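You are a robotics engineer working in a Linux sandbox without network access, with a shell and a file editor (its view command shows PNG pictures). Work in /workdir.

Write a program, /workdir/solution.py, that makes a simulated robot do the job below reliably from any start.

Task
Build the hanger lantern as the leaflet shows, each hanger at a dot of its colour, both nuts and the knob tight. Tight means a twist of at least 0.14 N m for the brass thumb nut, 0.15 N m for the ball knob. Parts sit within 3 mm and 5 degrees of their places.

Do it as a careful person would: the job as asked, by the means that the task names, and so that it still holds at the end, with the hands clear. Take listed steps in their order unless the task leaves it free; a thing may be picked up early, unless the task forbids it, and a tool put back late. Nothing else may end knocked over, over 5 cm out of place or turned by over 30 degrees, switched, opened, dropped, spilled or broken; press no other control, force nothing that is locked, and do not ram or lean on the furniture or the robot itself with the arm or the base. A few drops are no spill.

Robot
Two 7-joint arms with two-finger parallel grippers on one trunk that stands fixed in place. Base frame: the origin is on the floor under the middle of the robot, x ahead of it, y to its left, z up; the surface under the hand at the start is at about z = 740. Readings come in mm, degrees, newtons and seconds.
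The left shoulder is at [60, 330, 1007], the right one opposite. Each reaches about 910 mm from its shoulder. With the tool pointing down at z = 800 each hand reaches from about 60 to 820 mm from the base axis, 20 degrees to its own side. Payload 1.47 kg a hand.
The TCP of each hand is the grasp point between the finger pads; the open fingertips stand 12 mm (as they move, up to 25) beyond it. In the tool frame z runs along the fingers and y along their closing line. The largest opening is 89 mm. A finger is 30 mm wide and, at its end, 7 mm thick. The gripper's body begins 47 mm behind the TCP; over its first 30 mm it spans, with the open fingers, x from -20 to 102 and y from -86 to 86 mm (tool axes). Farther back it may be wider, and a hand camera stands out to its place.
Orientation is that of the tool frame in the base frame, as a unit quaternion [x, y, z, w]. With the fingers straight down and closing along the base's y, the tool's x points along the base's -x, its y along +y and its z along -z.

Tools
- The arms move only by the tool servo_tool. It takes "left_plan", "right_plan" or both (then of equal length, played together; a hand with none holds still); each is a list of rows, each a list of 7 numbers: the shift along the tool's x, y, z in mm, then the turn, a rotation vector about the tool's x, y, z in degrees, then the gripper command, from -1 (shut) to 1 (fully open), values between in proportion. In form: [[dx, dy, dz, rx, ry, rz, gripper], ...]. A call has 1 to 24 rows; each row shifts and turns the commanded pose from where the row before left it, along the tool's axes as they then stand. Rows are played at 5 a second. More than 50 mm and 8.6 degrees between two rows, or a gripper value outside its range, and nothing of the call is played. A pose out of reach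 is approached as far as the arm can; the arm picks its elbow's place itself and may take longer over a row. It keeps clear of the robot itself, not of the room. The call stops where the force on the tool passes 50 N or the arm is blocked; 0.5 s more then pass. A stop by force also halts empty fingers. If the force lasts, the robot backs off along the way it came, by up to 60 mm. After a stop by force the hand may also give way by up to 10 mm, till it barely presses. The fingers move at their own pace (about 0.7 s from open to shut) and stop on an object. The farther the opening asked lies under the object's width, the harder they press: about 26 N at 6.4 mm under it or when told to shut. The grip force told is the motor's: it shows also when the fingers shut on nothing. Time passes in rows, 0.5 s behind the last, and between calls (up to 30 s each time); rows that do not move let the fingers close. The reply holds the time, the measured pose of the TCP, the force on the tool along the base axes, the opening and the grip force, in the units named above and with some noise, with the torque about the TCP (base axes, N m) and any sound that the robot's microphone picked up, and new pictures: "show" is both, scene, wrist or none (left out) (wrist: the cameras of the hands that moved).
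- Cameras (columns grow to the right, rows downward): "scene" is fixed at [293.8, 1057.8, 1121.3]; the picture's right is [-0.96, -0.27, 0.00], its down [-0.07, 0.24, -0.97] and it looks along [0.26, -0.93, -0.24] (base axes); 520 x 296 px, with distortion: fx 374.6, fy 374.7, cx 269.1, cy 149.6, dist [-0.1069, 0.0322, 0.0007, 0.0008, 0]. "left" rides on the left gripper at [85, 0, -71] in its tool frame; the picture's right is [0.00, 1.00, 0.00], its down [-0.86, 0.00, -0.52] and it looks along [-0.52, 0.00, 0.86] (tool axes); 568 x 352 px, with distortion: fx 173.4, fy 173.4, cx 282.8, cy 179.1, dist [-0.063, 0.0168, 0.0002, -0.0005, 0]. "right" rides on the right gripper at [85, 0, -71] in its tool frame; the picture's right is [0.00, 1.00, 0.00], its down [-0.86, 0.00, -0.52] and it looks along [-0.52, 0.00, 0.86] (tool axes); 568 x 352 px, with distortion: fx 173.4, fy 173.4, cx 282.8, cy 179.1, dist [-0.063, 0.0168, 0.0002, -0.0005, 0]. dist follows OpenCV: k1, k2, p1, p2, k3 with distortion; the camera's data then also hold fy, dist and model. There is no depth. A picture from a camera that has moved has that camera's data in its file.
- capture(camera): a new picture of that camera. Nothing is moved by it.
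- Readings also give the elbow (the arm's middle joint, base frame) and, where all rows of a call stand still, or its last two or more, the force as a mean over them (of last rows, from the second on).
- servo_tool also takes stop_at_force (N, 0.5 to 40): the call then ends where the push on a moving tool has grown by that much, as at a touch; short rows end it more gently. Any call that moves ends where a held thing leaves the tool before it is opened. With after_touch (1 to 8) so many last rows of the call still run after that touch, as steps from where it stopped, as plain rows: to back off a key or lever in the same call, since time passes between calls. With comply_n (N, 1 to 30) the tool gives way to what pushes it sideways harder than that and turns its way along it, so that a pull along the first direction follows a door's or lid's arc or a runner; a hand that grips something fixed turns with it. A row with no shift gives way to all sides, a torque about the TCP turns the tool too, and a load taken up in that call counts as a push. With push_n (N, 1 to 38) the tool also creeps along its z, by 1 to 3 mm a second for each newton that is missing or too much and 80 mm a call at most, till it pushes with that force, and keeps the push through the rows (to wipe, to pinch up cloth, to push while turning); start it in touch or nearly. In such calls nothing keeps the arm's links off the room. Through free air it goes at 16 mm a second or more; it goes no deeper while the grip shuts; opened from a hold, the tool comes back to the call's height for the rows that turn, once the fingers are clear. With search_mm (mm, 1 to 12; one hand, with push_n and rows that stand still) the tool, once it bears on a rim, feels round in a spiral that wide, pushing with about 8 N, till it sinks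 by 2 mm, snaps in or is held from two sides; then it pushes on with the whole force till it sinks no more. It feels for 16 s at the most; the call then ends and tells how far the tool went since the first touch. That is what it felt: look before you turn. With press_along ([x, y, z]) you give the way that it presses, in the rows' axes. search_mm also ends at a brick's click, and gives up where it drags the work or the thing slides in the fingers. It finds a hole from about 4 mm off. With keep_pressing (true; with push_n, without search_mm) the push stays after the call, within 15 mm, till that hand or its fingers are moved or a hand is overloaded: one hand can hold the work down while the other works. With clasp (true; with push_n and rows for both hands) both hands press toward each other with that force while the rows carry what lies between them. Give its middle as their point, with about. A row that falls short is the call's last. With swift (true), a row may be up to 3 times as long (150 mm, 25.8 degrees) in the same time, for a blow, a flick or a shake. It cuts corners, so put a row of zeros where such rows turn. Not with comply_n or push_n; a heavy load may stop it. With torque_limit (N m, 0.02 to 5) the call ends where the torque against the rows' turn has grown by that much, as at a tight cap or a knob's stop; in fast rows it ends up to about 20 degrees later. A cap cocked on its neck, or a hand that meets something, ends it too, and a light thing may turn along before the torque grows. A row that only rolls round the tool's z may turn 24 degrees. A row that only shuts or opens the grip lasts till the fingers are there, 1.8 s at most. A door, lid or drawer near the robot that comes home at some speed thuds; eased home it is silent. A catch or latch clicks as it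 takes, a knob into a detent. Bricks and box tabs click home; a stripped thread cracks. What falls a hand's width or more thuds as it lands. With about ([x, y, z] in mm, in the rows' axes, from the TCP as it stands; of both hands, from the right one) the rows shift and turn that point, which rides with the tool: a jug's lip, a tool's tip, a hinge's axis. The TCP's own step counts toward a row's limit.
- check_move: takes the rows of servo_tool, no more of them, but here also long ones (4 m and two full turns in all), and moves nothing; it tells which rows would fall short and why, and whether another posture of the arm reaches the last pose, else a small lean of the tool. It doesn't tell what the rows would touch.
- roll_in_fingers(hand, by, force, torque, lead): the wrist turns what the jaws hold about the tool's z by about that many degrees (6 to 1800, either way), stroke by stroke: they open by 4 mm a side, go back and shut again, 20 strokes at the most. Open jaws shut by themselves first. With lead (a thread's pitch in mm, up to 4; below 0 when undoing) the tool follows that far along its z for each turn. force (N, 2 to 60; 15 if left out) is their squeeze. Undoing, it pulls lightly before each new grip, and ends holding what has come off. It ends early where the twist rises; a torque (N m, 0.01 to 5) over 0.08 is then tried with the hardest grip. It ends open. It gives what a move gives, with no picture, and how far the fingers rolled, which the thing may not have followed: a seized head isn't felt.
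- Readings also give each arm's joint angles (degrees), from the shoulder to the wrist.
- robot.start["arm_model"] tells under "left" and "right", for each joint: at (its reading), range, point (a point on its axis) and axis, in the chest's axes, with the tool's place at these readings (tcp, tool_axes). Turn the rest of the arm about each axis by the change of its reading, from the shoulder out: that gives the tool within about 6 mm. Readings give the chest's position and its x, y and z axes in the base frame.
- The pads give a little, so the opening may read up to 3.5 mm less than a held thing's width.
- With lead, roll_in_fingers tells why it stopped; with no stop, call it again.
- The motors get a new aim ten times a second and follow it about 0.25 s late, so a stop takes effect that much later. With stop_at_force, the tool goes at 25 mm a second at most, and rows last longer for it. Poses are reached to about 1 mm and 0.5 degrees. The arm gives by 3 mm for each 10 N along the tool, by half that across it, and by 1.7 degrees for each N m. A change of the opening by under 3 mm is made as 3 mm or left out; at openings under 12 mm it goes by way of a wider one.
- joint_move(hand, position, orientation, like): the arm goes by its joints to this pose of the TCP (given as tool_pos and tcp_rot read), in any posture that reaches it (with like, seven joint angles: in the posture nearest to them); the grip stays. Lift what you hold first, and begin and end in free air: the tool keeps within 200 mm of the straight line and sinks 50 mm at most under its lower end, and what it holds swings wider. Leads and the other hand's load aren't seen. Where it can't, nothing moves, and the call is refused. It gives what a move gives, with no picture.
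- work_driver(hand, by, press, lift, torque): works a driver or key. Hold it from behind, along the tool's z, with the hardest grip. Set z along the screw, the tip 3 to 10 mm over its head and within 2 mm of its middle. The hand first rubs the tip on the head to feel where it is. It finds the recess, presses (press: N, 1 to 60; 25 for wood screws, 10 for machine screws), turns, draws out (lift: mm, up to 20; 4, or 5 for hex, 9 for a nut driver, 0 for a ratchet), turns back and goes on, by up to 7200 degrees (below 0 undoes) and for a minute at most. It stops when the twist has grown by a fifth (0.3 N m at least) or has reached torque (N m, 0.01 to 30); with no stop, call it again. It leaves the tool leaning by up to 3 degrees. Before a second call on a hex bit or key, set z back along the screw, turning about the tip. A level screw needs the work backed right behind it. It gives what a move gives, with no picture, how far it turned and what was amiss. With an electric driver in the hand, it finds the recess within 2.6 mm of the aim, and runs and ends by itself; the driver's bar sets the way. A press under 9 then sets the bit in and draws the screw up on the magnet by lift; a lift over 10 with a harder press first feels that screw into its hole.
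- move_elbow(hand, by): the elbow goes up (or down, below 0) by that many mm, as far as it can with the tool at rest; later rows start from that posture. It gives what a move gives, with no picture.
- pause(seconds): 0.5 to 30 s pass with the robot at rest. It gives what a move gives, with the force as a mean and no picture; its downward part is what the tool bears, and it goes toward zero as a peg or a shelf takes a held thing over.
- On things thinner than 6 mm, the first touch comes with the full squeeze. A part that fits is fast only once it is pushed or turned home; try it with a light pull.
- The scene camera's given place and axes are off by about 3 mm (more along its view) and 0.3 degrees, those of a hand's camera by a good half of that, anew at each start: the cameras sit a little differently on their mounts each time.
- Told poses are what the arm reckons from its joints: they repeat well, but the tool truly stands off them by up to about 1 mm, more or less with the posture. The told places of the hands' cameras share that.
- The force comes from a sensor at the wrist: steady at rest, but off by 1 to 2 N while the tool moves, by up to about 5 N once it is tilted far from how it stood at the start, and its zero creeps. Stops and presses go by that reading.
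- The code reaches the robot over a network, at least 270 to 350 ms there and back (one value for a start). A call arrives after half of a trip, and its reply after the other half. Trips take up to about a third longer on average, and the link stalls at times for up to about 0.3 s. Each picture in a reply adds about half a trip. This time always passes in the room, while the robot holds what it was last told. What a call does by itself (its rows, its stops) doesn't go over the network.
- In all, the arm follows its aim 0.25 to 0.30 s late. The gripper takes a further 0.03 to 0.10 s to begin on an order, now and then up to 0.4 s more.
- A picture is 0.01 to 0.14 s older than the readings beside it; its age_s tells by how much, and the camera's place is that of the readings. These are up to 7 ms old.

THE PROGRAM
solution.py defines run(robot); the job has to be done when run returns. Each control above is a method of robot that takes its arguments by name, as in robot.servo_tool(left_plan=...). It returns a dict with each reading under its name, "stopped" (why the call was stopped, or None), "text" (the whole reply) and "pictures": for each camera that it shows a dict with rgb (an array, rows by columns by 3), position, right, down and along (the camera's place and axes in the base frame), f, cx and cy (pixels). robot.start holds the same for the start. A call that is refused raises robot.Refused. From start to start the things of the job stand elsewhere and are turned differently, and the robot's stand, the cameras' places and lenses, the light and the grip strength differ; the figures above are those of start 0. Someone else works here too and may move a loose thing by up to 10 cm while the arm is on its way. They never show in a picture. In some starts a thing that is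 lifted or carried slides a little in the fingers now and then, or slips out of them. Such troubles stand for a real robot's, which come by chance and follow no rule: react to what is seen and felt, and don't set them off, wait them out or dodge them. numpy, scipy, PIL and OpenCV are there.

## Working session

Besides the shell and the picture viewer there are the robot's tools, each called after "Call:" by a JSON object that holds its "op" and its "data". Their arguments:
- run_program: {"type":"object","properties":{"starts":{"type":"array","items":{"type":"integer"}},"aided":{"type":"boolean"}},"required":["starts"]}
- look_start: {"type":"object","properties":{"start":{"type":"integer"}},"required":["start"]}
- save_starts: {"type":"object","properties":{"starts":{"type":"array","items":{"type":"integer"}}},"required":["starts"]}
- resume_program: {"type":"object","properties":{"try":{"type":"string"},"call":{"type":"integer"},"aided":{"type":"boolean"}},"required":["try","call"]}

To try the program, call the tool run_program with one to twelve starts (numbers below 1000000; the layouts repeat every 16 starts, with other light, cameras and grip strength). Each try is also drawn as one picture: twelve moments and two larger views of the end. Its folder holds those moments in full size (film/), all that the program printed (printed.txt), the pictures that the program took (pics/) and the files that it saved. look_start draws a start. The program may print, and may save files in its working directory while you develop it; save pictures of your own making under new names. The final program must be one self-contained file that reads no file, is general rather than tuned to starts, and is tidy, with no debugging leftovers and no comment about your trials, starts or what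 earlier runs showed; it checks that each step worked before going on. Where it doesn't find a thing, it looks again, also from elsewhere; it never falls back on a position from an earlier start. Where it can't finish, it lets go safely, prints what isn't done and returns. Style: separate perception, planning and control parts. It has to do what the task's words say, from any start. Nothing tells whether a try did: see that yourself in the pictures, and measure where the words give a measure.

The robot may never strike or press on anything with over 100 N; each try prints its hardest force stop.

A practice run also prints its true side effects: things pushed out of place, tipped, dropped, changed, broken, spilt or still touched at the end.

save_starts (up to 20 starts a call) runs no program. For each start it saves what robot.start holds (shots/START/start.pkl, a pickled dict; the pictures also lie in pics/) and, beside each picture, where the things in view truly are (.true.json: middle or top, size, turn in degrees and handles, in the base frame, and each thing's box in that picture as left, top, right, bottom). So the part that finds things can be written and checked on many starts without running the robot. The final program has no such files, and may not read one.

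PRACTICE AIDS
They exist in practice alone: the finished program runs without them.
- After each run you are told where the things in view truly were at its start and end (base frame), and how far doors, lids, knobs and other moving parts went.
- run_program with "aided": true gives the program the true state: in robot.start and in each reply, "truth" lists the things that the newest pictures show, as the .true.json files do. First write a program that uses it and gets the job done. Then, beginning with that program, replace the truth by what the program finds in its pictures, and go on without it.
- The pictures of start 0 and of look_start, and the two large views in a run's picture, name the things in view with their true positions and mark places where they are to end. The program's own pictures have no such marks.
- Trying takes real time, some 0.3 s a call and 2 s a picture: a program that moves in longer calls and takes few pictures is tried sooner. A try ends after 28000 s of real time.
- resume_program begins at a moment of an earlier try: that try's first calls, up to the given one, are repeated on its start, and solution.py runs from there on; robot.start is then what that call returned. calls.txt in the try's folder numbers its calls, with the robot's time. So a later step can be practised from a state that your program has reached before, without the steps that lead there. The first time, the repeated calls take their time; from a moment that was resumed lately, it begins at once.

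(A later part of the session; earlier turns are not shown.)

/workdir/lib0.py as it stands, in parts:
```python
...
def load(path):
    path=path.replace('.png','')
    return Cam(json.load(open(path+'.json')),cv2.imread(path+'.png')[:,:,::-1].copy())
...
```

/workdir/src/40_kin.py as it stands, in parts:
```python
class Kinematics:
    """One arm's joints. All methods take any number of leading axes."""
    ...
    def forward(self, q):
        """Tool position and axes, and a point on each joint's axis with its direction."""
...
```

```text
r grip p [ 578.6 -306.  1065.9] err [-0.3  0.  -0.1] [-0.1 -0.  -0. ] F [-0.3  0.   0.2] T [0.01, -0.04, 0.02] gap 28.1 q [2, -13, 1, 126, -2, 37, 5] t 37.9
Wed Dec 30 02:32:30 2026 38.38229465484619

start 7: the program ran to its end; ended at 39 s after 18 calls; force stops 0; side effects: pressed on rack with the arm or base; picture: runs/012_start7/film.png
truly, at the start (base frame, mm): battery candle middle [401.0, 221.0, 799.0], turned 81.0 degrees; frosted sleeve middle [667.0, 310.0, 816.0], turned -90.0 degrees; wooden bead middle [444.0, 295.0, 757.0], turned -121.0 degrees; wooden bead middle [449.0, 157.0, 757.0], turned 114.0 degrees; slotted disc middle [467.0, 453.0, 790.0], turned -90.0 degrees; yellow hanger middle [453.0, -120.0, 877.0], turned 0.0 degrees; teal hanger middle [453.0, -175.0, 877.0], turned 0.0 degrees; yellow hanger middle [453.0, -230.0, 877.0], turned 0.0 degrees; teal hanger middle [453.0, -285.0, 877.0], turned 0.0 degrees; yellow hanger middle [593.0, -120.0, 877.0], turned 0.0 degrees; teal hanger middle [593.0, -175.0, 877.0], turned 0.0 degrees; yellow hanger middle [593.0, -230.0, 877.0], turned 0.0 degrees; teal hanger middle [593.0, -285.0, 877.0], turned 0.0 degrees; tin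 lid middle [642.0, 453.0, 766.0], turned -90.0 degrees; brass thumb nut middle [530.0, 352.0, 755.0], turned 6.0 degrees; brass thumb nut middle [552.0, 275.0, 755.0], turned -90.0 degrees
truly, at the end (base frame, mm): battery candle middle [401.0, 221.0, 799.0], turned 81.0 degrees; frosted sleeve middle [667.0, 310.0, 816.0], turned -90.0 degrees; wooden bead middle [444.0, 295.0, 757.0], turned -121.0 degrees; wooden bead middle [449.0, 157.0, 757.0], turned 114.0 degrees; slotted disc middle [467.0, 453.0, 790.0], turned -90.0 degrees; yellow hanger middle [453.0, -120.0, 877.0], turned 0.0 degrees; teal hanger middle [453.0, -175.0, 877.0], turned 0.0 degrees; yellow hanger middle [453.0, -230.0, 877.0], turned 0.0 degrees; teal hanger middle [453.0, -285.0, 877.0], turned 0.0 degrees; yellow hanger middle [593.0, -120.0, 877.0], turned 0.0 degrees; teal hanger middle [593.0, -175.0, 877.0], turned 0.0 degrees; yellow hanger middle [593.0, -230.0, 877.0], turned 0.0 degrees; teal hanger middle [593.0, -285.0, 877.0], turned 0.0 degrees; tin lid middle [642.0, 453.0, 766.0], turned -90.0 degrees; brass thumb nut middle [530.0, 352.0, 755.0], turned 6.0 degrees; brass thumb nut middle [552.0, 275.0, 755.0], turned -90.0 degrees
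 0.2 0. ] T [-0.02, 0.11, 0.02] gap 0.0 q [9, -62, 0, 174, -7, 38, 13] t 14.2
l jm p [358.4 453.9 955.7] err [-0.5 -0.1 -0.3] [-0.1 -0.1 -0.1] F [ 0.6  0.8 -0.4] T [-0.08, 0.08, -0.03] gap 0.0 q [-46, -20, 2, 142, -146, -41, 113] t 18.1
l still p [358.8 454.2 956.2] err [-0.1  0.2  0.2] [ 0.1 -0.1 -0.1] F [ 0.5  0.8 -0.3] T [-0.09, 0.08, -0.03] gap 0.0 q [-46, -20, 2, 142, -146, -40, 113] t 19.2
l jm p [539.1 453.8 955.5] err [ 0.2 -0.2 -0.5] [ 0.  -0.1 -0.1] F [ 0.6  0.7 -0.1] T [-0.09, 0.1, -0.03] gap 0.0 q [-12, -10, -4, 141, 20, 21, -33] t 23.6
l still p [539.  454.  955.6] err [ 0.1  0.  -0.4] [ 0.  -0.1 -0.1] F [ 0.3  1.  -0.1] T [-0.11, 0.08, -0.04] gap 0.0 q [-12, -10, -4, 141, 20, 21, -33] t 24.7
l jm p [539.3 293.6 955.7] err [ 0.4 -0.4 -0.3] [-0.   0.2  0.1] F [ 0.1  0.3 -0.5] T [-0.04, 0.01, 0.0] gap 0.0 q [4, -13, 0, 145, -7, 18, 11] t 26.7
l still p [539.5 294.1 955.7] err [ 0.6  0.1 -0.3] [-0.   0.2  0.1] F [ 0.2  0.6 -0.6] T [-0.07, 0.02, -0.02] gap 0.0 q [5, -13, 0, 145, -7, 18, 10] t 27.8
l jm p [ 399.9  330.2 1099.9] err [-0.1  0.2 -0.1] [-0.2 -0.3  0.2] F [ 0.4  0.2 -0.3] T [-0.03, 0.06, 0.01] gap 0.0 q [1, -35, -1, 129, 0, 76, 1] t 30.2
r jm p [ 356.3 -206.6 1067.1] err [ 17.4 -10.6   1.1] [-7.8 11.5  3.4] F [0. 0. 0.] T [0.01, 0.0, -0.01] gap 0.0 q [23, -43, 7, 142, -10, 68, 26] t 33.3 the right forearm leant on something, up to 229 N hardest press of base, trunk or arm so far: 220 N stops so far: 1 stopped (right hand): the arm was blocked (forearm on something outside); the commanded pose is now the measured one
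r still p [ 356.3 -206.8 1067.2] err [ 17.4 -10.8   1.2] [-7.8 11.5  3.4] F [ 0.  -0.1  0. ] T [0.02, 0.0, 0.0] gap 0.0 q [23, -44, 7, 142, -10, 68, 26] t 34.4 hardest press of base, trunk or arm so far: 220 N stops so far: 1
r jm p [ 478.6 -155.8 1065.8] err [-0.3  0.2 -0.2] [-0.3  0.3 -0.1] F [-0.1 -0.2 -0.2] T [0.03, -0.02, 0.01] gap 0.0 q [28, -24, 0, 134, -20, 45, 39] t 36.0 hardest press of base, trunk or arm so far: 220 N stops so far: 1
r still p [ 478.6 -155.8 1066. ] err [-0.3  0.2 -0. ] [-0.2  0.1 -0.2] F [-0.1  0.1  0.1] T [0.0, -0.01, 0.0] gap 0.0 q [28, -24, 0, 134, -20, 45, 39] t 37.1 hardest press of base, trunk or arm so far: 220 N stops so far: 1
r grip p [ 478.6 -155.8 1066. ] err [-0.3  0.2 -0. ] [-0.2  0.1 -0.2] F [0.  0.  0.2] T [0.01, 0.02, 0.01] gap 28.1 q [28, -24, 0, 134, -20, 45, 39] t 38.4 hardest press of base, trunk or arm so far: 220 N stops so far: 1
Wed Dec 30 02:31:28 2026 43.13335418701172

start 8: the program ran to its end; ended at 38 s after 18 calls; force stops 0; side effects: none; picture: runs/012_start8/film.png
truly, at the start (base frame, mm): battery candle middle [419.0, 196.0, 799.0], turned 118.0 degrees; frosted sleeve middle [667.0, 310.0, 816.0], turned -90.0 degrees; wooden bead middle [456.0, 317.0, 757.0], turned 129.0 degrees; wooden bead middle [359.0, 284.0, 750.0], turned -89.0 degrees; slotted disc middle [467.0, 453.0, 790.0], turned -90.0 degrees; yellow hanger middle [453.0, -120.0, 877.0], turned 0.0 degrees; teal hanger middle [453.0, -175.0, 877.0], turned 0.0 degrees; yellow hanger middle [453.0, -230.0, 877.0], turned 0.0 degrees; teal hanger middle [453.0, -285.0, 877.0], turned 0.0 degrees; yellow hanger middle [593.0, -120.0, 877.0], turned 0.0 degrees; teal hanger middle [593.0, -175.0, 877.0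], turned 0.0 degrees; yellow hanger middle [593.0, -230.0, 877.0], turned 0.0 degrees; teal hanger middle [593.0, -285.0, 877.0], turned 0.0 degrees; tin lid middle [642.0, 453.0, 766.0], turned -90.0 degrees; brass thumb nut middle [552.0, 330.0, 755.0], turned -90.0 degrees; brass thumb nut middle [575.0, 271.0, 755.0], turned -63.0 degrees
truly, at the end (base frame, mm): battery candle middle [419.0, 196.0, 799.0], turned 118.0 degrees; frosted sleeve middle [667.0, 310.0, 816.0], turned -90.0 degrees; wooden bead middle [456.0, 317.0, 757.0], turned 129.0 degrees; wooden bead middle [359.0, 284.0, 750.0], turned -89.0 degrees; slotted disc middle [467.0, 453.0, 790.0], turned -90.0 degrees; yellow hanger middle [453.0, -120.0, 877.0], turned 0.0 degrees; teal hanger middle [453.0, -175.0, 877.0], turned 0.0 degrees; yellow hanger middle [453.0, -230.0, 877.0], turned 0.0 degrees; teal hanger middle [453.0, -285.0, 877.0], turned 0.0 degrees; yellow hanger middle [593.0, -120.0, 877.0], turned 0.0 degrees; teal hanger middle [593.0, -175.0, 877.0], turned 0.0 degrees; yellow hanger middle [593.0, -230.0, 877.0], turned 0.0 degrees; teal hanger middle [593.0, -285.0, 877.0], turned 0.0 degrees; tin lid middle [642.0, 453.0, 766.0], turned -90.0 degrees; brass thumb nut middle [552.0, 330.0, 755.0], turned -90.0 degrees; brass thumb nut middle [575.0, 271.0, 755.0], turned -63.0 degrees
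] T [0.01, -0.01, 0.01] gap 44.9 q [8, -62, 1, 174, -6, 38, 13] t 12.8
l still p [358.8 294.2 956.1] err [-0.1  0.2  0.1] [ 0.2 -0.   0.2] F [-0.1 -0.1 -0.1] T [0.0, -0.01, 0.0] gap 0.0 q [8, -62, 1, 174, -6, 38, 13] t 14.2
l jm p [358.3 453.8 955.5] err [-0.6 -0.2 -0.5] [ 0.  -0.1  0. ] F [-0.1 -0.1  0.1] T [0.01, -0.01, 0.0] gap 0.0 q [-46, -20, 1, 142, -146, -40, 113] t 18.3
l still p [358.6 453.8 955.7] err [-0.3 -0.2 -0.3] [ 0.1 -0.1  0. ] F [-0.2 -0.1  0. ] T [0.01, -0.02, 0.01] gap 0.0 q [-46, -20, 2, 142, -146, -40, 113] t 19.4
l jm p [539.  453.8 956.3] err [ 0.1 -0.2  0.3] [-0.1 -0.  -0. ] F [-0.2 -0.1 -0.1] T [0.01, -0.03, 0.02] gap 0.0 q [-13, -10, -2, 141, 21, 21, -33] t 23.9
l still p [538.9 453.5 955.9] err [ 0.  -0.5 -0.1] [-0.1  0.1 -0. ] F [-0.2  0.   0. ] T [-0.01, -0.02, 0.0] gap 0.0 q [-13, -10, -2, 141, 21, 21, -33] t 24.9
l jm p [538.8 293.3 956.3] err [-0.1 -0.7  0.3] [0.2 0.1 0.1] F [-0.1 -0.1 -0.1] T [0.0, -0.01, -0.01] gap 0.0 q [4, -13, 0, 145, -7, 18, 11] t 27.0
l still p [538.9 293.8 956.3] err [ 0.  -0.2  0.3] [0.1 0.1 0. ] F [-0.1 -0.1 -0.1] T [0.01, -0.02, 0.0] gap 0.0 q [4, -13, 0, 145, -7, 18, 10] t 28.0
l jm p [ 400.   330.5 1100.6] err [0.  0.5 0.6] [-0.1 -0.2 -0.1] F [-0.1 -0.2  0. ] T [0.02, -0.02, 0.01] gap 0.0 q [0, -35, 0, 129, 0, 76, 0] t 30.4
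r jm p [ 357.  -214.9 1089.5] err [ 18.1 -18.9  23.5] [-6.6 13.9  6. ] F [-0.4  0.3 -0.3] T [-0.04, -0.06, 0.0] gap 0.0 q [27, -42, 1, 137, -10, 73, 22] t 32.1 the right forearm leant on something, up to 51 N stops so far: 1 stopped (right hand): the arm was blocked (forearm on something outside); the commanded pose is now the measured one
r still p [ 356.9 -214.7 1089.4] err [ 18.  -18.7  23.4] [-6.6 13.9  6.1] F [-0.4  0.2 -0.4] T [-0.03, -0.08, 0.0] gap 0.0 q [27, -42, 1, 137, -10, 73, 22] t 33.1 the right forearm leant on something, up to 15 N stops so far: 1
r jm p [ 478.9 -156.2 1065.8] err [ 0.  -0.2 -0.2] [-0.1  0.2  0.1] F [-0.8  0.6 -0.3] T [-0.09, -0.12, -0.04] gap 0.0 q [28, -24, 0, 134, -19, 45, 38] t 34.9 the right forearm leant on something, up to 15 N stops so far: 1
r still p [ 478.8 -156.1 1065.7] err [-0.1 -0.1 -0.3] [-0.1  0.1  0.1] F [-0.5  0.8 -0.3] T [-0.11, -0.09, -0.05] gap 0.0 q [28, -24, 0, 135, -20, 44, 38] t 36.0 stops so far: 1
r grip p [ 478.9 -156.1 1065.8] err [ 0.  -0.1 -0.2] [-0.1  0.1  0.1] F [-0.7  0.9 -0.3] T [-0.12, -0.11, -0.07] gap 28.1 q [28, -24, 0, 135, -20, 44, 38] t 37.6 stops so far: 1
Wed Dec 30 02:32:00 2026 42.26378130912781

start 10: the program ran to its end; ended at 38 s after 18 calls; force stops 0; side effects: none; picture: runs/012_start10/film.png
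truly, at the start (base frame, mm): battery candle middle [394.0, 144.0, 799.0], turned -47.0 degrees; frosted sleeve middle [678.0, 147.0, 816.0], turned 88.0 degrees; wooden bead middle [425.0, 35.0, 757.0], turned 104.0 degrees; wooden bead middle [491.0, 95.0, 757.0], turned 29.0 degrees; slotted disc middle [433.0, 326.0, 790.0], turned -124.0 degrees; yellow hanger middle [453.0, -270.0, 877.0], turned 0.0 degrees; teal hanger middle [453.0, -325.0, 877.0], turned 0.0 degrees; yellow hanger middle [453.0, -380.0, 877.0], turned 0.0 degrees; teal hanger middle [453.0, -435.0, 877.0], turned 0.0 degrees; yellow hanger middle [593.0, -270.0, 877.0], turned 0.0 degrees; teal hanger middle [593.0, -325.0, 877.0], turned 0.0 degrees; yellow hanger middle [593.0, -380.0, 877.0], turned 0.0 degrees; teal hanger middle [593.0, -435.0, 877.0], turned 0.0 degrees; tin lid middle [665.0, 331.0, 766.0], turned 89.0 degrees; brass thumb nut middle [490.0, 192.0, 755.0], turned -98.0 degrees; brass thumb nut middle [562.0, 115.0, 755.0], turned 77.0 degrees
truly, at the end (base frame, mm): battery candle middle [394.0, 144.0, 799.0], turned -47.0 degrees; frosted sleeve middle [678.0, 147.0, 816.0], turned 88.0 degrees; wooden bead middle [425.0, 35.0, 757.0], turned 104.0 degrees; wooden bead middle [491.0, 95.0, 757.0], turned 29.0 degrees; slotted disc middle [433.0, 326.0, 790.0], turned -124.0 degrees; yellow hanger middle [453.0, -270.0, 877.0], turned 0.0 degrees; teal hanger middle [453.0, -325.0, 877.0], turned 0.0 degrees; yellow hanger middle [453.0, -380.0, 877.0], turned 0.0 degrees; teal hanger middle [453.0, -435.0, 877.0], turned 0.0 degrees; yellow hanger middle [593.0, -270.0, 877.0], turned 0.0 degrees; teal hanger middle [593.0, -325.0, 877.0], turned 0.0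 degrees; yellow hanger middle [593.0, -380.0, 877.0], turned 0.0 degrees; teal hanger middle [593.0, -435.0, 877.0], turned 0.0 degrees; tin lid middle [665.0, 331.0, 766.0], turned 89.0 degrees; brass thumb nut middle [490.0, 192.0, 755.0], turned -98.0 degrees; brass thumb nut middle [562.0, 115.0, 755.0], turned 77.0 degrees
0. ] err [-0.3 -0.3  0. ] [-0.1  0.2 -0. ] F [-0.1 -0.2 -0.2] T [0.04, -0.03, 0.02] gap 88.8 q [24, -21, 1, 119, 2, 72, -5] t 9.3
l grip p [ 429.7  149.6 1100. ] err [-0.3 -0.4  0. ] [-0.1  0.2 -0. ] F [-0.1 -0.2 -0.2] T [0.04, -0.03, 0.03] gap 44.9 q [24, -21, 1, 119, 2, 72, -5] t 10.8
l jm p [358.4 144.4 955.8] err [-0.5  0.4 -0.2] [-0.1 -0.3 -0.3] F [ 0.4  0.1 -0.4] T [-0.01, 0.0, 0.0] gap 44.9 q [57, -12, -3, 136, 143, -43, -101] t 14.8
l still p [358.5 144.6 956.2] err [-0.4  0.6  0.2] [-0.2 -0.1 -0.2] F [-0.1  0.  -0.5] T [0.0, -0.07, -0.01] gap 0.0 q [57, -12, -3, 136, 143, -43, -101] t 16.3
l jm p [358.2 304.2 956.1] err [-0.7  0.2  0.1] [ 0.  -0.1 -0.1] F [-0.2  0.  -0.2] T [0.01, -0.06, 0.01] gap 0.0 q [35, -31, -13, 148, 151, -38, -138] t 18.3
l still p [358.6 303.7 956.2] err [-0.3 -0.3  0.2] [ 0.1 -0.  -0.1] F [-0.1 -0.1 -0.2] T [0.01, -0.05, 0.01] gap 0.0 q [35, -31, -12, 148, 151, -38, -138] t 19.4
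l jm p [538.7 304.1 955.8] err [-0.2  0.1 -0.2] [0.1 0.2 0.1] F [ 0.  -0.3 -0.4] T [0.03, -0.05, 0.03] gap 0.0 q [1, -13, 2, 145, -4, 18, 7] t 23.6
l still p [538.6 304.  955.9] err [-0.3  0.  -0.1] [0.1 0.2 0. ] F [ 0.1 -0.2 -0.4] T [0.03, -0.04, 0.03] gap 0.0 q [1, -13, 2, 145, -4, 18, 7] t 24.7
l jm p [539.1 143.8 955.8] err [ 0.2 -0.2 -0.2] [ 0.3  0.2 -0.1] F [ 0.4  0.2 -0.1] T [-0.02, 0.04, -0.01] gap 0.0 q [22, -5, 2, 135, -28, 25, 46] t 26.7
l still p [539.2 143.8 956.1] err [ 0.3 -0.2  0.1] [ 0.1  0.2 -0.1] F [ 0.3  0.1 -0.1] T [-0.01, 0.02, -0.01] gap 0.0 q [22, -5, 2, 135, -28, 25, 45] t 27.8
l jm p [ 400.1  330.3 1100.4] err [0.1 0.3 0.4] [-0.1 -0.4  0.3] F [ 0.4 -0.1 -0.3] T [0.02, 0.05, 0.01] gap 0.0 q [0, -35, 0, 129, 0, 76, 0] t 30.0
r jm p [ 338.8 -346.1 1065.6] err [-0.1 -0.1 -0.4] [-0.2  0.1 -0.1] F [0.1 0.5 0. ] T [-0.07, 0.02, -0.03] gap 0.0 q [-5, -68, 0, 158, 3, 60, -6] t 31.9
r still p [ 338.9 -346.  1066.1] err [0.  0.  0.1] [-0.1  0.1 -0. ] F [0.2 0.5 0. ] T [-0.07, 0.04, -0.03] gap 0.0 q [-5, -68, 0, 158, 3, 60, -6] t 33.0
r jm p [ 479.2 -306.2 1066.5] err [ 0.3 -0.2  0.5] [-0.2 -0.1 -0.1] F [0.3 0.2 0. ] T [-0.04, 0.04, -0.01] gap 0.0 q [4, -34, 0, 143, -3, 41, 6] t 35.1
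r still p [ 479.1 -306.2 1066.2] err [ 0.2 -0.2  0.2] [-0.2 -0.1 -0.1] F [ 0.4  0.2 -0.1] T [-0.04, 0.05, -0.02] gap 0.0 q [4, -34, 0, 143, -3, 41, 6] t 36.2
r grip p [ 479.1 -306.2 1066.3] err [ 0.2 -0.2  0.3] [-0.2 -0.1 -0.1] F [0.4 0.3 0. ] T [-0.04, 0.05, -0.02] gap 27.9 q [4, -34, 0, 143, -3, 41, 6] t 37.9
Wed Dec 30 02:31:22 2026 40.61458373069763

start 11: the program ran to its end; ended at 36 s after 18 calls; force stops 0; side effects: none; picture: runs/012_start11/film.png
truly, at the start (base frame, mm): battery candle middle [527.0, 310.0, 799.0], turned -90.0 degrees; frosted sleeve middle [767.0, 310.0, 816.0], turned -90.0 degrees; wooden bead middle [479.0, 186.0, 757.0], turned 28.0 degrees; wooden bead middle [535.0, 254.0, 757.0], turned -66.0 degrees; slotted disc middle [519.0, 494.0, 789.0], turned -39.0 degrees; yellow hanger middle [553.0, -120.0, 877.0], turned 0.0 degrees; teal hanger middle [553.0, -175.0, 877.0], turned 0.0 degrees; yellow hanger middle [553.0, -230.0, 877.0], turned 0.0 degrees; teal hanger middle [553.0, -285.0, 877.0], turned 0.0 degrees; yellow hanger middle [693.0, -120.0, 877.0], turned 0.0 degrees; teal hanger middle [693.0, -175.0, 877.0], turned 0.0 degrees; yellow hanger middle [693.0, -230.0, 877.0], turned 0.0 degrees; teal hanger middle [693.0, -285.0, 877.0], turned 0.0 degrees; tin lid middle [742.0, 453.0, 766.0], turned -90.0 degrees; brass thumb nut middle [590.0, 337.0, 755.0], turned -65.0 degrees; brass thumb nut middle [652.0, 275.0, 755.0], turned -90.0 degrees
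truly, at the end (base frame, mm): battery candle middle [527.0, 310.0, 799.0], turned -90.0 degrees; frosted sleeve middle [767.0, 310.0, 816.0], turned -90.0 degrees; wooden bead middle [479.0, 186.0, 757.0], turned 28.0 degrees; wooden bead middle [535.0, 254.0, 757.0], turned -66.0 degrees; slotted disc middle [519.0, 494.0, 789.0], turned -39.0 degrees; yellow hanger middle [553.0, -120.0, 877.0], turned 0.0 degrees; teal hanger middle [553.0, -175.0, 877.0], turned 0.0 degrees; yellow hanger middle [553.0, -230.0, 877.0], turned 0.0 degrees; teal hanger middle [553.0, -285.0, 877.0], turned 0.0 degrees; yellow hanger middle [693.0, -120.0, 877.0], turned 0.0 degrees; teal hanger middle [693.0, -175.0, 877.0], turned 0.0 degrees; yellow hanger middle [693.0, -230.0, 877.0], turned 0.0 degrees; teal hanger middle [693.0, -285.0, 877.0], turned 0.0 degrees; tin lid middle [742.0, 453.0, 766.0], turned -90.0 degrees; brass thumb nut middle [590.0, 337.0, 755.0], turned -65.0 degrees; brass thumb nut middle [652.0, 275.0, 755.0], turned -90.0 degrees
.3] err [-0.1  0.2  0.3] [ 0.2 -0.   0.1] F [ 0.2  0.2 -0.4] T [-0.03, 0.02, -0.01] gap 88.7 q [26, -21, 0, 119, 1, 72, -4] t 9.6
l grip p [ 430.   150.1 1100.2] err [0.  0.1 0.2] [ 0.2 -0.   0.1] F [-0.1  0.1 -0.4] T [-0.02, -0.02, -0.01] gap 44.8 q [26, -21, 0, 119, 1, 72, -4] t 11.1
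l jm p [458.8 293.9 956.4] err [-0.1 -0.1  0.4] [-0.1 -0.  -0.3] F [ 0.2 -0.3 -0.5] T [0.05, -0.02, 0.02] gap 44.8 q [6, -31, -1, 159, -8, 22, 12] t 13.3
l still p [458.9 294.1 956.4] err [0.  0.1 0.4] [-0.1 -0.   0.2] F [ 0.4  0.3 -0.4] T [-0.04, 0.03, -0.02] gap 0.0 q [6, -31, 0, 159, -8, 22, 12] t 14.8
l jm p [458.6 454.  956.3] err [-0.3  0.   0.3] [-0.1  0.3  0.1] F [ 0.  -0.2 -0.4] T [0.03, -0.03, 0.01] gap 0.0 q [-18, -26, -1, 154, 22, 25, -37] t 16.9
l still p [458.6 453.9 956.1] err [-0.3 -0.1  0.1] [ 0.  -0.2  0. ] F [ 0.2  0.1 -0.7] T [-0.01, -0.03, -0.01] gap 0.0 q [-18, -26, -1, 155, 22, 24, -37] t 18.0
l jm p [639.6 454.2 956.1] err [0.7 0.2 0.1] [-0.1 -0.  -0. ] F [ 0.3  0.  -0.7] T [0.02, -0.01, 0.01] gap 0.0 q [-15, 8, 2, 121, 16, 23, -26] t 19.8
l still p [638.6 453.7 956.1] err [-0.3 -0.3  0.1] [-0.  -0.3  0.1] F [ 0.   0.  -0.5] T [0.01, -0.03, 0.0] gap 0.0 q [-15, 8, 2, 121, 16, 22, -26] t 20.9
l jm p [638.5 293.9 956.1] err [-0.4 -0.1  0.1] [ 0.  -0.3  0. ] F [ 0.3  0.1 -0.4] T [-0.02, 0.01, -0.02] gap 0.0 q [0, 5, 4, 125, -6, 20, 9] t 22.9
l still p [638.5 293.9 956. ] err [-0.4 -0.1 -0. ] [ 0.  -0.3  0. ] F [ 0.2 -0.1 -0.4] T [0.01, -0.01, 0.0] gap 0.0 q [0, 5, 4, 125, -6, 20, 9] t 24.0
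l jm p [ 399.3  330.5 1099.9] err [-0.7  0.5 -0.1] [ 0.  -0.2  0. ] F [-0.1 -0.1 -0.4] T [0.02, -0.02, 0.0] gap 0.0 q [0, -35, 0, 129, 0, 76, 0] t 26.2
r jm p [ 438.4 -195.7 1065.3] err [-0.5  0.3 -0.7] [-0.   0.1  0.1] F [-0.6 -0.1 -0.3] T [0.0, -0.11, 0.01] gap 0.0 q [24, -36, 1, 143, -16, 46, 33] t 28.2
r still p [ 438.4 -195.9 1065.5] err [-0.5  0.1 -0.5] [-0.  -0.   0.1] F [-0.4 -0.5 -0.2] T [0.05, -0.08, 0.03] gap 0.0 q [24, -36, 1, 143, -16, 46, 33] t 29.2
r jm p [ 578.1 -156.5 1065.9] err [-0.8 -0.5 -0.1] [-0.   0.1  0.1] F [-0.1 -0.5 -0.1] T [0.07, -0.03, 0.03] gap 0.0 q [21, -7, 0, 119, -16, 41, 31] t 31.8
r still p [ 579.2 -156.  1065.6] err [ 0.3  0.  -0.4] [-0.1  0.1  0.1] F [ 0.  -0.6  0.1] T [0.08, 0.0, 0.03] gap 0.0 q [21, -6, 0, 119, -16, 41, 31] t 33.7
r grip p [ 579.2 -156.  1065.7] err [ 0.3  0.  -0.3] [-0.   0.1  0.1] F [-0.1 -0.3 -0.1] T [0.05, -0.02, 0.01] gap 28.1 q [21, -6, 0, 119, -16, 41, 31] t 35.3
Wed Dec 30 02:32:32 2026 38.37082815170288

start 13: the program ran to its end; ended at 35 s after 18 calls; force stops 0; side effects: none; picture: runs/012_start13/film.png
truly, at the start (base frame, mm): battery candle middle [526.0, 277.0, 799.0], turned -134.0 degrees; frosted sleeve middle [767.0, 310.0, 816.0], turned -90.0 degrees; wooden bead middle [606.0, 345.0, 757.0], turned -175.0 degrees; wooden bead middle [629.0, 272.0, 757.0], turned 4.0 degrees; slotted disc middle [535.0, 543.0, 789.0], turned 117.0 degrees; yellow hanger middle [553.0, -120.0, 877.0], turned 0.0 degrees; teal hanger middle [553.0, -175.0, 877.0], turned 0.0 degrees; yellow hanger middle [553.0, -230.0, 877.0], turned 0.0 degrees; teal hanger middle [553.0, -285.0, 877.0], turned 0.0 degrees; yellow hanger middle [693.0, -120.0, 877.0], turned 0.0 degrees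; teal hanger middle [693.0, -175.0, 877.0], turned 0.0 degrees; yellow hanger middle [693.0, -230.0, 877.0], turned 0.0 degrees; teal hanger middle [693.0, -285.0, 877.0], turned 0.0 degrees; tin lid middle [742.0, 453.0, 766.0], turned -90.0 degrees; brass thumb nut middle [652.0, 330.0, 755.0], turned -90.0 degrees; brass thumb nut middle [587.0, 220.0, 755.0], turned -72.0 degrees
truly, at the end (base frame, mm): battery candle middle [526.0, 277.0, 799.0], turned -134.0 degrees; frosted sleeve middle [767.0, 310.0, 816.0], turned -90.0 degrees; wooden bead middle [606.0, 345.0, 757.0], turned -175.0 degrees; wooden bead middle [629.0, 272.0, 757.0], turned 4.0 degrees; slotted disc middle [535.0, 543.0, 789.0], turned 117.0 degrees; yellow hanger middle [553.0, -120.0, 877.0], turned 0.0 degrees; teal hanger middle [553.0, -175.0, 877.0], turned 0.0 degrees; yellow hanger middle [553.0, -230.0, 877.0], turned 0.0 degrees; teal hanger middle [553.0, -285.0, 877.0], turned 0.0 degrees; yellow hanger middle [693.0, -120.0, 877.0], turned 0.0 degrees; teal hanger middle [693.0, -175.0, 877.0], turned 0.0 degrees; yellow hanger middle [693.0, -230.0, 877.0], turned 0.0 degrees; teal hanger middle [693.0, -285.0, 877.0], turned 0.0 degrees; tin lid middle [742.0, 453.0, 766.0], turned -90.0 degrees; brass thumb nut middle [652.0, 330.0, 755.0], turned -90.0 degrees; brass thumb nut middle [587.0, 220.0, 755.0], turned -72.0 degrees
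m p [ 430.1  149.9 1100.2] err [ 0.1 -0.1  0.2] [ 0.1 -0.1 -0. ] F [0.  0.  0.2] T [0.01, -0.02, 0.0] gap 88.8 q [26, -21, -1, 119, 0, 72, -4] t 9.2
l grip p [ 430.   149.9 1100.3] err [ 0.  -0.1  0.3] [ 0.1 -0.1 -0. ] F [-0.2  0.1  0.2] T [0.0, -0.04, 0.0] gap 44.8 q [26, -21, -1, 119, 0, 72, -4] t 10.7
l jm p [458.9 294.2 956. ] err [ 0.   0.2 -0. ] [ 0.1 -0.   0. ] F [-0.2 -0.1  0.2] T [0.06, -0.05, -0.01] gap 44.8 q [6, -31, 0, 159, -8, 22, 12] t 13.0
l still p [459.  294.  956.2] err [0.1 0.  0.2] [ 0.2 -0.   0.1] F [0.  0.1 0.2] T [0.02, -0.03, -0.03] gap 0.0 q [6, -31, 0, 159, -8, 22, 12] t 14.5
l jm p [459.5 454.4 956. ] err [ 0.6  0.4 -0. ] [-0.2  0.3 -0.2] F [-0.1  0.3 -0.1] T [0.0, -0.05, -0.04] gap 0.0 q [-18, -25, -1, 154, 22, 25, -38] t 16.7
l still p [458.4 454.  955.9] err [-0.5  0.  -0.1] [ 0.1 -0.1 -0.2] F [-0.2  0.   0. ] T [0.04, -0.07, -0.02] gap 0.0 q [-18, -26, -1, 155, 22, 24, -38] t 17.8
l jm p [639.4 454.1 955.3] err [ 0.5  0.1 -0.7] [-0.  -0.  -0.4] F [0.1 0.4 0.2] T [-0.02, 0.0, -0.05] gap 0.0 q [-15, 8, 2, 121, 16, 23, -27] t 19.7
l still p [638.7 453.9 956.3] err [-0.2 -0.1  0.3] [ 0.1 -0.1 -0.2] F [ 0.   0.2 -0.1] T [0.01, -0.04, -0.04] gap 0.0 q [-15, 8, 2, 121, 16, 22, -27] t 20.8
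l jm p [638.4 293.8 956. ] err [-0.5 -0.2 -0. ] [ 0.1 -0.1 -0.2] F [0.3 0.2 0.1] T [0.02, 0.02, -0.04] gap 0.0 q [0, 5, 4, 125, -6, 20, 9] t 23.0
l still p [638.4 294.  956.1] err [-0.5  0.   0.1] [ 0.1 -0.1 -0.2] F [-0.3  0.3  0. ] T [-0.01, -0.07, -0.04] gap 0.0 q [0, 5, 4, 125, -6, 20, 9] t 24.1
l jm p [ 399.3  330.  1099.7] err [-0.7  0.  -0.3] [ 0.1 -0.4  0.1] F [-0.2  0.  -0.3] T [0.0, -0.04, 0.0] gap 0.0 q [-1, -35, 0, 130, 0, 75, 0] t 26.5
r jm p [ 438.3 -195.8 1065.5] err [-0.6  0.2 -0.5] [-0.1  0.1 -0.3] F [0.8 0.6 0.4] T [-0.03, 0.13, 0.02] gap 0.0 q [23, -36, 1, 143, -16, 46, 33] t 28.4
r still p [ 438.3 -196.1 1065.9] err [-0.6 -0.1 -0.1] [ 0.  -0.  -0.1] F [0.4 0.4 0.4] T [0.0, 0.09, 0.03] gap 0.0 q [23, -36, 1, 143, -16, 46, 33] t 29.5
r jm p [ 578.9 -155.9 1066.5] err [0.  0.1 0.5] [ 0.1  0.1 -0.1] F [0.3 0.5 0.3] T [-0.01, 0.07, 0.01] gap 0.0 q [21, -7, 1, 118, -16, 41, 31] t 31.4
r still p [ 579.  -156.1 1066.2] err [ 0.1 -0.1  0.2] [ 0.  -0.  -0.1] F [ 0.6  0.4 -0.1] T [0.0, 0.08, 0.02] gap 0.0 q [21, -7, 1, 119, -16, 41, 31] t 32.6
r grip p [ 579.  -156.1 1066.2] err [ 0.1 -0.1  0.2] [ 0.  -0.  -0.1] F [0.3 0.6 0. ] T [-0.03, 0.05, 0.0] gap 28.0 q [21, -7, 1, 119, -16, 41, 31] t 34.3
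Wed Dec 30 02:32:26 2026 35.534034967422485

start 14: the program ran to its end; ended at 38 s after 18 calls; force stops 0; side effects: none; picture: runs/012_start14/film.png
truly, at the start (base frame, mm): battery candle middle [400.0, 256.0, 799.0], turned -139.0 degrees; frosted sleeve middle [667.0, 310.0, 816.0], turned -90.0 degrees; wooden bead middle [413.0, 361.0, 757.0], turned 107.0 degrees; wooden bead middle [439.0, 173.0, 757.0], turned -84.0 degrees; slotted disc middle [449.0, 487.0, 790.0], turned 76.0 degrees; yellow hanger middle [453.0, -120.0, 877.0], turned 0.0 degrees; teal hanger middle [453.0, -175.0, 877.0], turned 0.0 degrees; yellow hanger middle [453.0, -230.0, 877.0], turned 0.0 degrees; teal hanger middle [453.0, -285.0, 877.0], turned 0.0 degrees; yellow hanger middle [593.0, -120.0, 877.0], turned 0.0 degrees; teal hanger middle [593.0, -175.0, 877.0], turned 0.0 degrees; yellow hanger middle [593.0, -230.0, 877.0], turned 0.0 degrees; teal hanger middle [593.0, -285.0, 877.0], turned 0.0 degrees; tin lid middle [642.0, 453.0, 766.0], turned -90.0 degrees; brass thumb nut middle [517.0, 291.0, 755.0], turned -1.0 degrees; brass thumb nut middle [552.0, 275.0, 755.0], turned -90.0 degrees
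truly, at the end (base frame, mm): battery candle middle [400.0, 256.0, 799.0], turned -139.0 degrees; frosted sleeve middle [667.0, 310.0, 816.0], turned -90.0 degrees; wooden bead middle [413.0, 361.0, 757.0], turned 107.0 degrees; wooden bead middle [439.0, 173.0, 757.0], turned -84.0 degrees; slotted disc middle [449.0, 487.0, 790.0], turned 76.0 degrees; yellow hanger middle [453.0, -120.0, 877.0], turned 0.0 degrees; teal hanger middle [453.0, -175.0, 877.0], turned 0.0 degrees; yellow hanger middle [453.0, -230.0, 877.0], turned 0.0 degrees; teal hanger middle [453.0, -285.0, 877.0], turned 0.0 degrees; yellow hanger middle [593.0, -120.0, 877.0], turned 0.0 degrees; teal hanger middle [593.0, -175.0, 877.0], turned 0.0 degrees; yellow hanger middle [593.0, -230.0, 877.0], turned 0.0 degrees; teal hanger middle [593.0, -285.0, 877.0], turned 0.0 degrees; tin lid middle [642.0, 453.0, 766.0], turned -90.0 degrees; brass thumb nut middle [517.0, 291.0, 755.0], turned -1.0 degrees; brass thumb nut middle [552.0, 275.0, 755.0], turned -90.0 degrees
1  0.1 -0.1] T [-0.02, 0.0, -0.01] gap 0.0 q [9, -62, 0, 174, -7, 38, 14] t 14.1
l jm p [358.5 453.5 955.3] err [-0.4 -0.5 -0.7] [-0.  -0.1  0.1] F [ 0.2  0.  -0.1] T [0.0, 0.01, 0.01] gap 0.0 q [-46, -20, 2, 142, -146, -40, 113] t 17.9
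l still p [358.9 453.3 955.6] err [ 0.  -0.7 -0.4] [ 0.  -0.1  0. ] F [ 0.1 -0.1  0. ] T [0.01, 0.01, 0.01] gap 0.0 q [-46, -20, 2, 142, -146, -40, 113] t 18.9
l jm p [538.7 454.2 955.6] err [-0.2  0.2 -0.4] [ 0.1 -0.3 -0.1] F [0.  0.1 0. ] T [-0.01, 0.0, -0.01] gap 0.0 q [-13, -10, -3, 141, 20, 21, -33] t 23.4
l still p [538.7 454.  955.7] err [-0.2  0.  -0.3] [ 0.1 -0.3 -0.1] F [-0.2  0.3  0.2] T [-0.03, -0.01, -0.02] gap 0.0 q [-13, -10, -2, 141, 20, 21, -33] t 24.4
l jm p [539.3 293.2 956.4] err [ 0.4 -0.8  0.4] [ 0.1 -0.   0. ] F [0. 0. 0.] T [0.0, 0.0, 0.0] gap 0.0 q [4, -13, 0, 145, -7, 18, 11] t 26.4
l still p [539.3 293.7 956.1] err [ 0.4 -0.3  0.1] [-0.   0.1  0.1] F [ 0.3  0.3 -0.1] T [-0.04, 0.03, -0.03] gap 0.0 q [4, -13, 0, 145, -7, 18, 11] t 27.4
l jm p [ 399.8  330.4 1099.6] err [-0.2  0.4 -0.4] [-0.2 -0.3  0.1] F [ 0.2  0.3 -0.1] T [-0.05, 0.02, 0.0] gap 0.0 q [0, -35, 0, 130, 0, 76, 0] t 29.6
r jm p [ 358.4 -214.1 1088.9] err [ 19.5 -18.1  22.9] [-6.5 13.4  5.6] F [-0.5  0.3  0.7] T [-0.05, -0.05, -0.01] gap 0.0 q [21, -43, 6, 137, -7, 72, 20] t 32.1 the right forearm leant on something, up to 40 N hardest press of base, trunk or arm so far: 37 N stops so far: 1 stopped (right hand): the arm was blocked (forearm on something outside); the commanded pose is now the measured one
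r still p [ 358.3 -214.  1089.1] err [ 19.4 -18.   23.1] [-6.5 13.4  5.6] F [-0.6  0.5  0.7] T [-0.07, -0.06, -0.02] gap 0.0 q [21, -43, 6, 137, -7, 72, 20] t 33.1 hardest press of base, trunk or arm so far: 37 N stops so far: 1
r jm p [ 479.1 -155.4 1065.9] err [ 0.2  0.6 -0.1] [ 0.1  0.1 -0.1] F [-1.3  0.7  1.2] T [-0.08, -0.09, -0.04] gap 0.0 q [28, -24, 0, 134, -19, 44, 39] t 34.8 hardest press of base, trunk or arm so far: 37 N stops so far: 1
r still p [ 478.8 -155.8 1066.1] err [-0.1  0.2  0.1] [ 0.1 -0.  -0.1] F [-1.4  0.5  1. ] T [-0.07, -0.1, -0.04] gap 0.0 q [28, -24, 0, 135, -19, 44, 39] t 35.8 hardest press of base, trunk or arm so far: 37 N stops so far: 1
r grip p [ 478.9 -155.7 1066.1] err [0.  0.3 0.1] [ 0.1 -0.  -0.1] F [-1.3  0.4  1.1] T [-0.06, -0.09, -0.03] gap 28.1 q [28, -24, 0, 135, -19, 44, 38] t 37.4 hardest press of base, trunk or arm so far: 37 N stops so far: 1
Wed Dec 30 02:31:58 2026 42.060189962387085

start 15: the program ran to its end; ended at 40 s after 18 calls; force stops 0; side effects: none; picture: runs/012_start15/film.png
truly, at the start (base frame, mm): battery candle middle [423.0, 5.0, 799.0], turned 89.0 degrees; frosted sleeve middle [671.0, 142.0, 816.0], turned -78.0 degrees; wooden bead middle [452.0, 114.0, 757.0], turned -158.0 degrees; wooden bead middle [432.0, 169.0, 757.0], turned -169.0 degrees; slotted disc middle [435.0, 351.0, 790.0], turned -6.0 degrees; yellow hanger middle [453.0, -270.0, 877.0], turned 0.0 degrees; teal hanger middle [453.0, -325.0, 877.0], turned 0.0 degrees; yellow hanger middle [453.0, -380.0, 877.0], turned 0.0 degrees; teal hanger middle [453.0, -435.0, 877.0], turned 0.0 degrees; yellow hanger middle [593.0, -270.0, 877.0], turned 0.0 degrees; teal hanger middle [593.0, -325.0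, 877.0], turned 0.0 degrees; yellow hanger middle [593.0, -380.0, 877.0], turned 0.0 degrees; teal hanger middle [593.0, -435.0, 877.0], turned 0.0 degrees; tin lid middle [642.0, 303.0, 766.0], turned -90.0 degrees; brass thumb nut middle [507.0, 142.0, 755.0], turned 57.0 degrees; brass thumb nut middle [552.0, 125.0, 755.0], turned -90.0 degrees
truly, at the end (base frame, mm): battery candle middle [423.0, 5.0, 799.0], turned 89.0 degrees; frosted sleeve middle [671.0, 142.0, 816.0], turned -78.0 degrees; wooden bead middle [452.0, 114.0, 757.0], turned -158.0 degrees; wooden bead middle [432.0, 169.0, 757.0], turned -169.0 degrees; slotted disc middle [435.0, 351.0, 790.0], turned -6.0 degrees; yellow hanger middle [453.0, -270.0, 877.0], turned 0.0 degrees; teal hanger middle [453.0, -325.0, 877.0], turned 0.0 degrees; yellow hanger middle [453.0, -380.0, 877.0], turned 0.0 degrees; teal hanger middle [453.0, -435.0, 877.0], turned 0.0 degrees; yellow hanger middle [593.0, -270.0, 877.0], turned 0.0 degrees; teal hanger middle [593.0, -325.0, 877.0], turned 0.0 degrees; yellow hanger middle [593.0, -380.0, 877.0], turned 0.0 degrees; teal hanger middle [593.0, -435.0, 877.0], turned 0.0 degrees; tin lid middle [642.0, 303.0, 766.0], turned -90.0 degrees; brass thumb nut middle [507.0, 142.0, 755.0], turned 57.0 degrees; brass thumb nut middle [552.0, 125.0, 755.0], turned -90.0 degrees
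4 -0.1  0.4] [-0.1 -0.3 -0. ] F [-0.1 -0.1  0.2] T [0.02, -0.01, 0.0] gap 88.9 q [24, -21, 2, 119, 1, 72, -5] t 10.1
l grip p [ 430.4  149.9 1100.3] err [ 0.4 -0.1  0.3] [ 0.  -0.2 -0. ] F [ 0.  -0.2 -0.1] T [0.03, -0.01, 0.0] gap 45.1 q [24, -21, 2, 119, 1, 72, -5] t 11.7
l jm p [358.5 143.6 955.5] err [-0.4 -0.4 -0.5] [ 0.  -0.3 -0.1] F [-0.7  0.  -0.4] T [0.01, -0.11, 0.0] gap 45.1 q [56, -11, -2, 136, 143, -43, -101] t 15.8
l still p [358.8 143.6 955.6] err [-0.1 -0.4 -0.4] [ 0.  -0.3  0. ] F [-0.2 -0.1 -0.2] T [0.02, -0.04, 0.0] gap 0.0 q [56, -11, -2, 136, 143, -43, -101] t 17.3
l jm p [359.3 304.2 955.8] err [ 0.4  0.2 -0.2] [-0.2  0.2 -0.2] F [-0.5  0.2 -0.4] T [-0.02, -0.1, -0.02] gap 0.0 q [35, -31, -13, 147, 151, -38, -139] t 19.3
l still p [358.4 303.8 955.8] err [-0.5 -0.2 -0.2] [-0.1  0.2 -0. ] F [-0.6  0.  -0.5] T [0.0, -0.13, -0.01] gap 0.0 q [35, -31, -13, 148, 151, -38, -139] t 20.4
l jm p [538.4 303.8 955.6] err [-0.5 -0.2 -0.4] [ 0.1 -0.   0.1] F [-0.5  0.  -0.1] T [0.0, -0.08, -0.01] gap 0.0 q [2, -13, 1, 145, -5, 18, 7] t 24.9
l still p [538.5 303.7 955.8] err [-0.4 -0.3 -0.2] [ 0. -0.  0.] F [-0.5  0.  -0.3] T [0.0, -0.09, -0.01] gap 0.0 q [2, -13, 1, 145, -5, 18, 7] t 25.9
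l jm p [539.4 143.5 956. ] err [ 0.5 -0.5 -0. ] [-0.1  0.2  0.2] F [-0.5  0.2 -0.2] T [-0.02, -0.07, -0.03] gap 0.0 q [22, -5, 1, 135, -28, 25, 46] t 27.9
l still p [539.2 143.9 956. ] err [ 0.3 -0.1 -0. ] [-0.1  0.2  0.1] F [-0.6  0.2 -0.4] T [-0.02, -0.11, -0.02] gap 0.0 q [22, -5, 1, 135, -27, 25, 46] t 29.0
l jm p [ 399.6  330.  1099.5] err [-0.4  0.  -0.5] [ 0.2 -0.1  0.1] F [0.1 0.1 0. ] T [-0.01, 0.03, 0.0] gap 0.0 q [0, -35, 0, 129, 0, 76, 0] t 31.5
r jm p [ 338.7 -346.7 1065.8] err [-0.2 -0.7 -0.2] [ 0.1 -0.   0. ] F [-0.4  0.2 -0.4] T [-0.02, -0.08, -0.04] gap 0.0 q [-5, -68, 0, 158, 3, 60, -6] t 33.5
r still p [ 338.9 -346.5 1066.2] err [ 0.  -0.5  0.2] [0.  0.1 0. ] F [-0.4  0.3 -0.3] T [-0.02, -0.08, -0.05] gap 0.0 q [-5, -68, 0, 158, 3, 60, -6] t 34.8
r jm p [ 479.2 -306.2 1066.5] err [ 0.3 -0.2  0.5] [ 0.  -0.1  0. ] F [-0.6 -0.3 -0.1] T [0.05, -0.09, 0.0] gap 0.0 q [4, -34, 0, 143, -3, 41, 6] t 36.9
r still p [ 479.2 -306.2 1066.4] err [ 0.3 -0.2  0.4] [ 0.  -0.1 -0.1] F [-0.7 -0.3 -0.2] T [0.06, -0.1, 0.01] gap 0.0 q [4, -34, 0, 143, -3, 41, 6] t 38.0
r grip p [ 479.2 -306.2 1066.5] err [ 0.3 -0.2  0.5] [ 0.  -0.1 -0.1] F [-0.7 -0.2 -0.2] T [0.05, -0.11, 0.0] gap 28.0 q [4, -34, 0, 143, -3, 41, 6] t 39.6
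Wed Dec 30 02:32:01 2026 43.05723762512207
```

```bash
cd /workdir; for d in runs/01[2-9]* runs/02*; do echo $d $(grep "Dec" $d/printed.txt); done
```

```text
runs/012_start1 Wed Dec 30 02:31:47 2026 Wed Dec 30 02:32:32 2026 45.58017921447754
runs/012_start10 Wed Dec 30 02:30:41 2026 Wed Dec 30 02:31:22 2026 40.61458373069763
runs/012_start11 Wed Dec 30 02:31:54 2026 Wed Dec 30 02:32:32 2026 38.37082815170288
runs/012_start13 Wed Dec 30 02:31:50 2026 Wed Dec 30 02:32:26 2026 35.534034967422485
runs/012_start14 Wed Dec 30 02:31:16 2026 Wed Dec 30 02:31:58 2026 42.060189962387085
runs/012_start15 Wed Dec 30 02:31:18 2026 Wed Dec 30 02:32:01 2026 43.05723762512207
runs/012_start2 Wed Dec 30 02:31:13 2026 Wed Dec 30 02:31:54 2026 41.04746651649475
runs/012_start4 Wed Dec 30 02:30:45 2026 Wed Dec 30 02:31:25 2026 40.47555088996887
runs/012_start5 Wed Dec 30 02:30:44 2026 Wed Dec 30 02:31:31 2026 46.550321102142334
runs/012_start6 Wed Dec 30 02:31:52 2026 Wed Dec 30 02:32:30 2026 38.38229465484619
runs/012_start7 Wed Dec 30 02:30:45 2026 Wed Dec 30 02:31:28 2026 43.13335418701172
runs/012_start8 Wed Dec 30 02:31:18 2026 Wed Dec 30 02:32:00 2026 42.26378130912781
runs/02*grep: runs/02*/printed.txt: No such file or directory
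```

```bash
cd /workdir
python - <<'E'
exec(open('src/10_geometry.py').read()); exec(open('src/40_kin.py').read())
import pickle
from lib0 import load
np.set_printoptions(precision=0,suppress=True,linewidth=200)
Bs={0:(567,4),3:(567,4),1:(517,4),2:(617,54),12:(617,54),4:(667,104),11:(667,104),13:(667,104),5:(567,54),9:(567,54),6:(667,-46),7:(567,104),8:(567,104),14:(567,104),10:(567,-46),15:(567,-46)}
K=Kinematics(pickle.load(open('shots/0/start.pkl','rb')),'right')
def show(tag,l,q):
    p,R,P,A=K.forward(np.array(q,float));B=np.r_[Bs[l],0]
    print(tag,l,'elbow-B',P[3]-B,'bulge65',P[3]-65*A[3]-B,'axis',(A[3]*100),'wrist',P[4]-B)
show('HIT',0,[55,-44,-30,126,-21,93,-149]);show('HIT',7,[23,-43,7,142,-10,68,26]);show('HIT',8,[27,-42,1,137,-10,73,22]);show('HIT',14,[21,-43,6,137,-7,72,20])
show('ok',4,[24,-36,1,143,-16,46,33]);show('ok',7,[28,-24,0,134,-20,45,39]);show('ok',7,[18,-26,0,117,0,89,0]);show('ok',5,[25,-63,0,156,-14,60,29])
for i in range(16): show('start',i,pickle.load(open(f'shots/{i}/start.pkl','rb'))['right_joint angles'])
ims=[]
for f in ['shots/0/pics/000_scene','shots/7/pics/000_scene']:
    C=load(f);ims.append(cv2.resize(C.rgb[:,260:,::-1],None,fx=3,fy=3,interpolation=cv2.INTER_CUBIC))
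cv2.imwrite('v/a.png',np.hstack(ims))
E
```

```text
HIT 0 elbow-B [-583. -489. 1249.] bulge65 [-551. -541. 1227.] axis [-50.  79.  35.] wrist [-281. -338. 1344.]
HIT 7 elbow-B [-658. -491. 1257.] bulge65 [-628. -549. 1262.] axis [-47.  88.  -8.] wrist [-350. -324. 1278.]
HIT 8 elbow-B [-647. -505. 1260.] bulge65 [-617. -562. 1261.] axis [-47.  88.  -1.] wrist [-340. -342. 1307.]
HIT 14 elbow-B [-660. -487. 1257.] bulge65 [-632. -545. 1261.] axis [-43.  90.  -7.] wrist [-348. -335. 1309.]
ok 4 elbow-B [-726. -486. 1275.] bulge65 [-699. -545. 1276.] axis [-42.  91.  -1.] wrist [-408. -339. 1249.]
ok 7 elbow-B [-570. -468. 1296.] bulge65 [-539. -525. 1296.] axis [-47.  88.  -0.] wrist [-262. -304. 1252.]
ok 7 elbow-B [-584. -459. 1293.] bulge65 [-564. -521. 1293.] axis [-31.  95.  -0.] wrist [-257. -353. 1365.]
ok 5 elbow-B [-722. -484. 1187.] bulge65 [-694. -543. 1187.] axis [-42.  91.  -0.] wrist [-408. -338. 1246.]
start 0 elbow-B [-543. -478. 1265.] bulge65 [-510. -529. 1242.] axis [-51.  78.  36.] wrist [-242. -301. 1305.]
start 1 elbow-B [-480. -493. 1258.] bulge65 [-442. -540. 1231.] axis [-57.  71.  40.] wrist [-193. -309. 1341.]
start 2 elbow-B [-588. -476. 1288.] bulge65 [-558. -531. 1274.] axis [-47.  86.  23.] wrist [-278. -317. 1326.]
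start 3 elbow-B [-546. -463. 1273.] bulge65 [-503. -509. 1257.] axis [-67.  71.  24.] wrist [-285. -253. 1379.]
start 4 elbow-B [-624. -520. 1291.] bulge65 [-581. -568. 1280.] axis [-66.  73.  18.] wrist [-361. -304. 1377.]
start 5 elbow-B [-485. -497. 1281.] bulge65 [-448. -546. 1258.] axis [-56.  75.  35.] wrist [-201. -290. 1287.]
start 6 elbow-B [-624. -464. 1244.] bulge65 [-586. -507. 1214.] axis [-60.  66.  46.] wrist [-345. -267. 1324.]
start 7 elbow-B [-524. -465. 1303.] bulge65 [-484. -516. 1299.] axis [-61.  79.   5.] wrist [-250. -257. 1373.]
start 8 elbow-B [-529. -513. 1293.] bulge65 [-487. -561. 1283.] axis [-64.  75.  16.] wrist [-260. -296. 1358.]
start 9 elbow-B [-524. -485. 1286.] bulge65 [-493. -539. 1269.] axis [-49.  83.  27.] wrist [-220. -309. 1292.]
start 10 elbow-B [-523. -475. 1235.] bulge65 [-480. -514. 1205.] axis [-66.  60.  45.] wrist [-260. -291. 1376.]
start 11 elbow-B [-590. -427. 1304.] bulge65 [-558. -484. 1304.] axis [-49.  87.   1.] wrist [-284. -254. 1291.]
start 12 elbow-B [-572. -448. 1297.] bulge65 [-530. -496. 1289.] axis [-64.  75.  13.] wrist [-305. -233. 1377.]
start 13 elbow-B [-622. -459. 1303.] bulge65 [-582. -510. 1301.] axis [-62.  79.   3.] wrist [-346. -244. 1333.]
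start 14 elbow-B [-520. -487. 1300.] bulge65 [-479. -537. 1293.] axis [-64.  76.  11.] wrist [-254. -277. 1390.]
start 15 elbow-B [-504. -210. 1295.] bulge65 [-519. -271. 1311.] axis [ 24.  94. -24.] wrist [-164. -298. 1288.]
```

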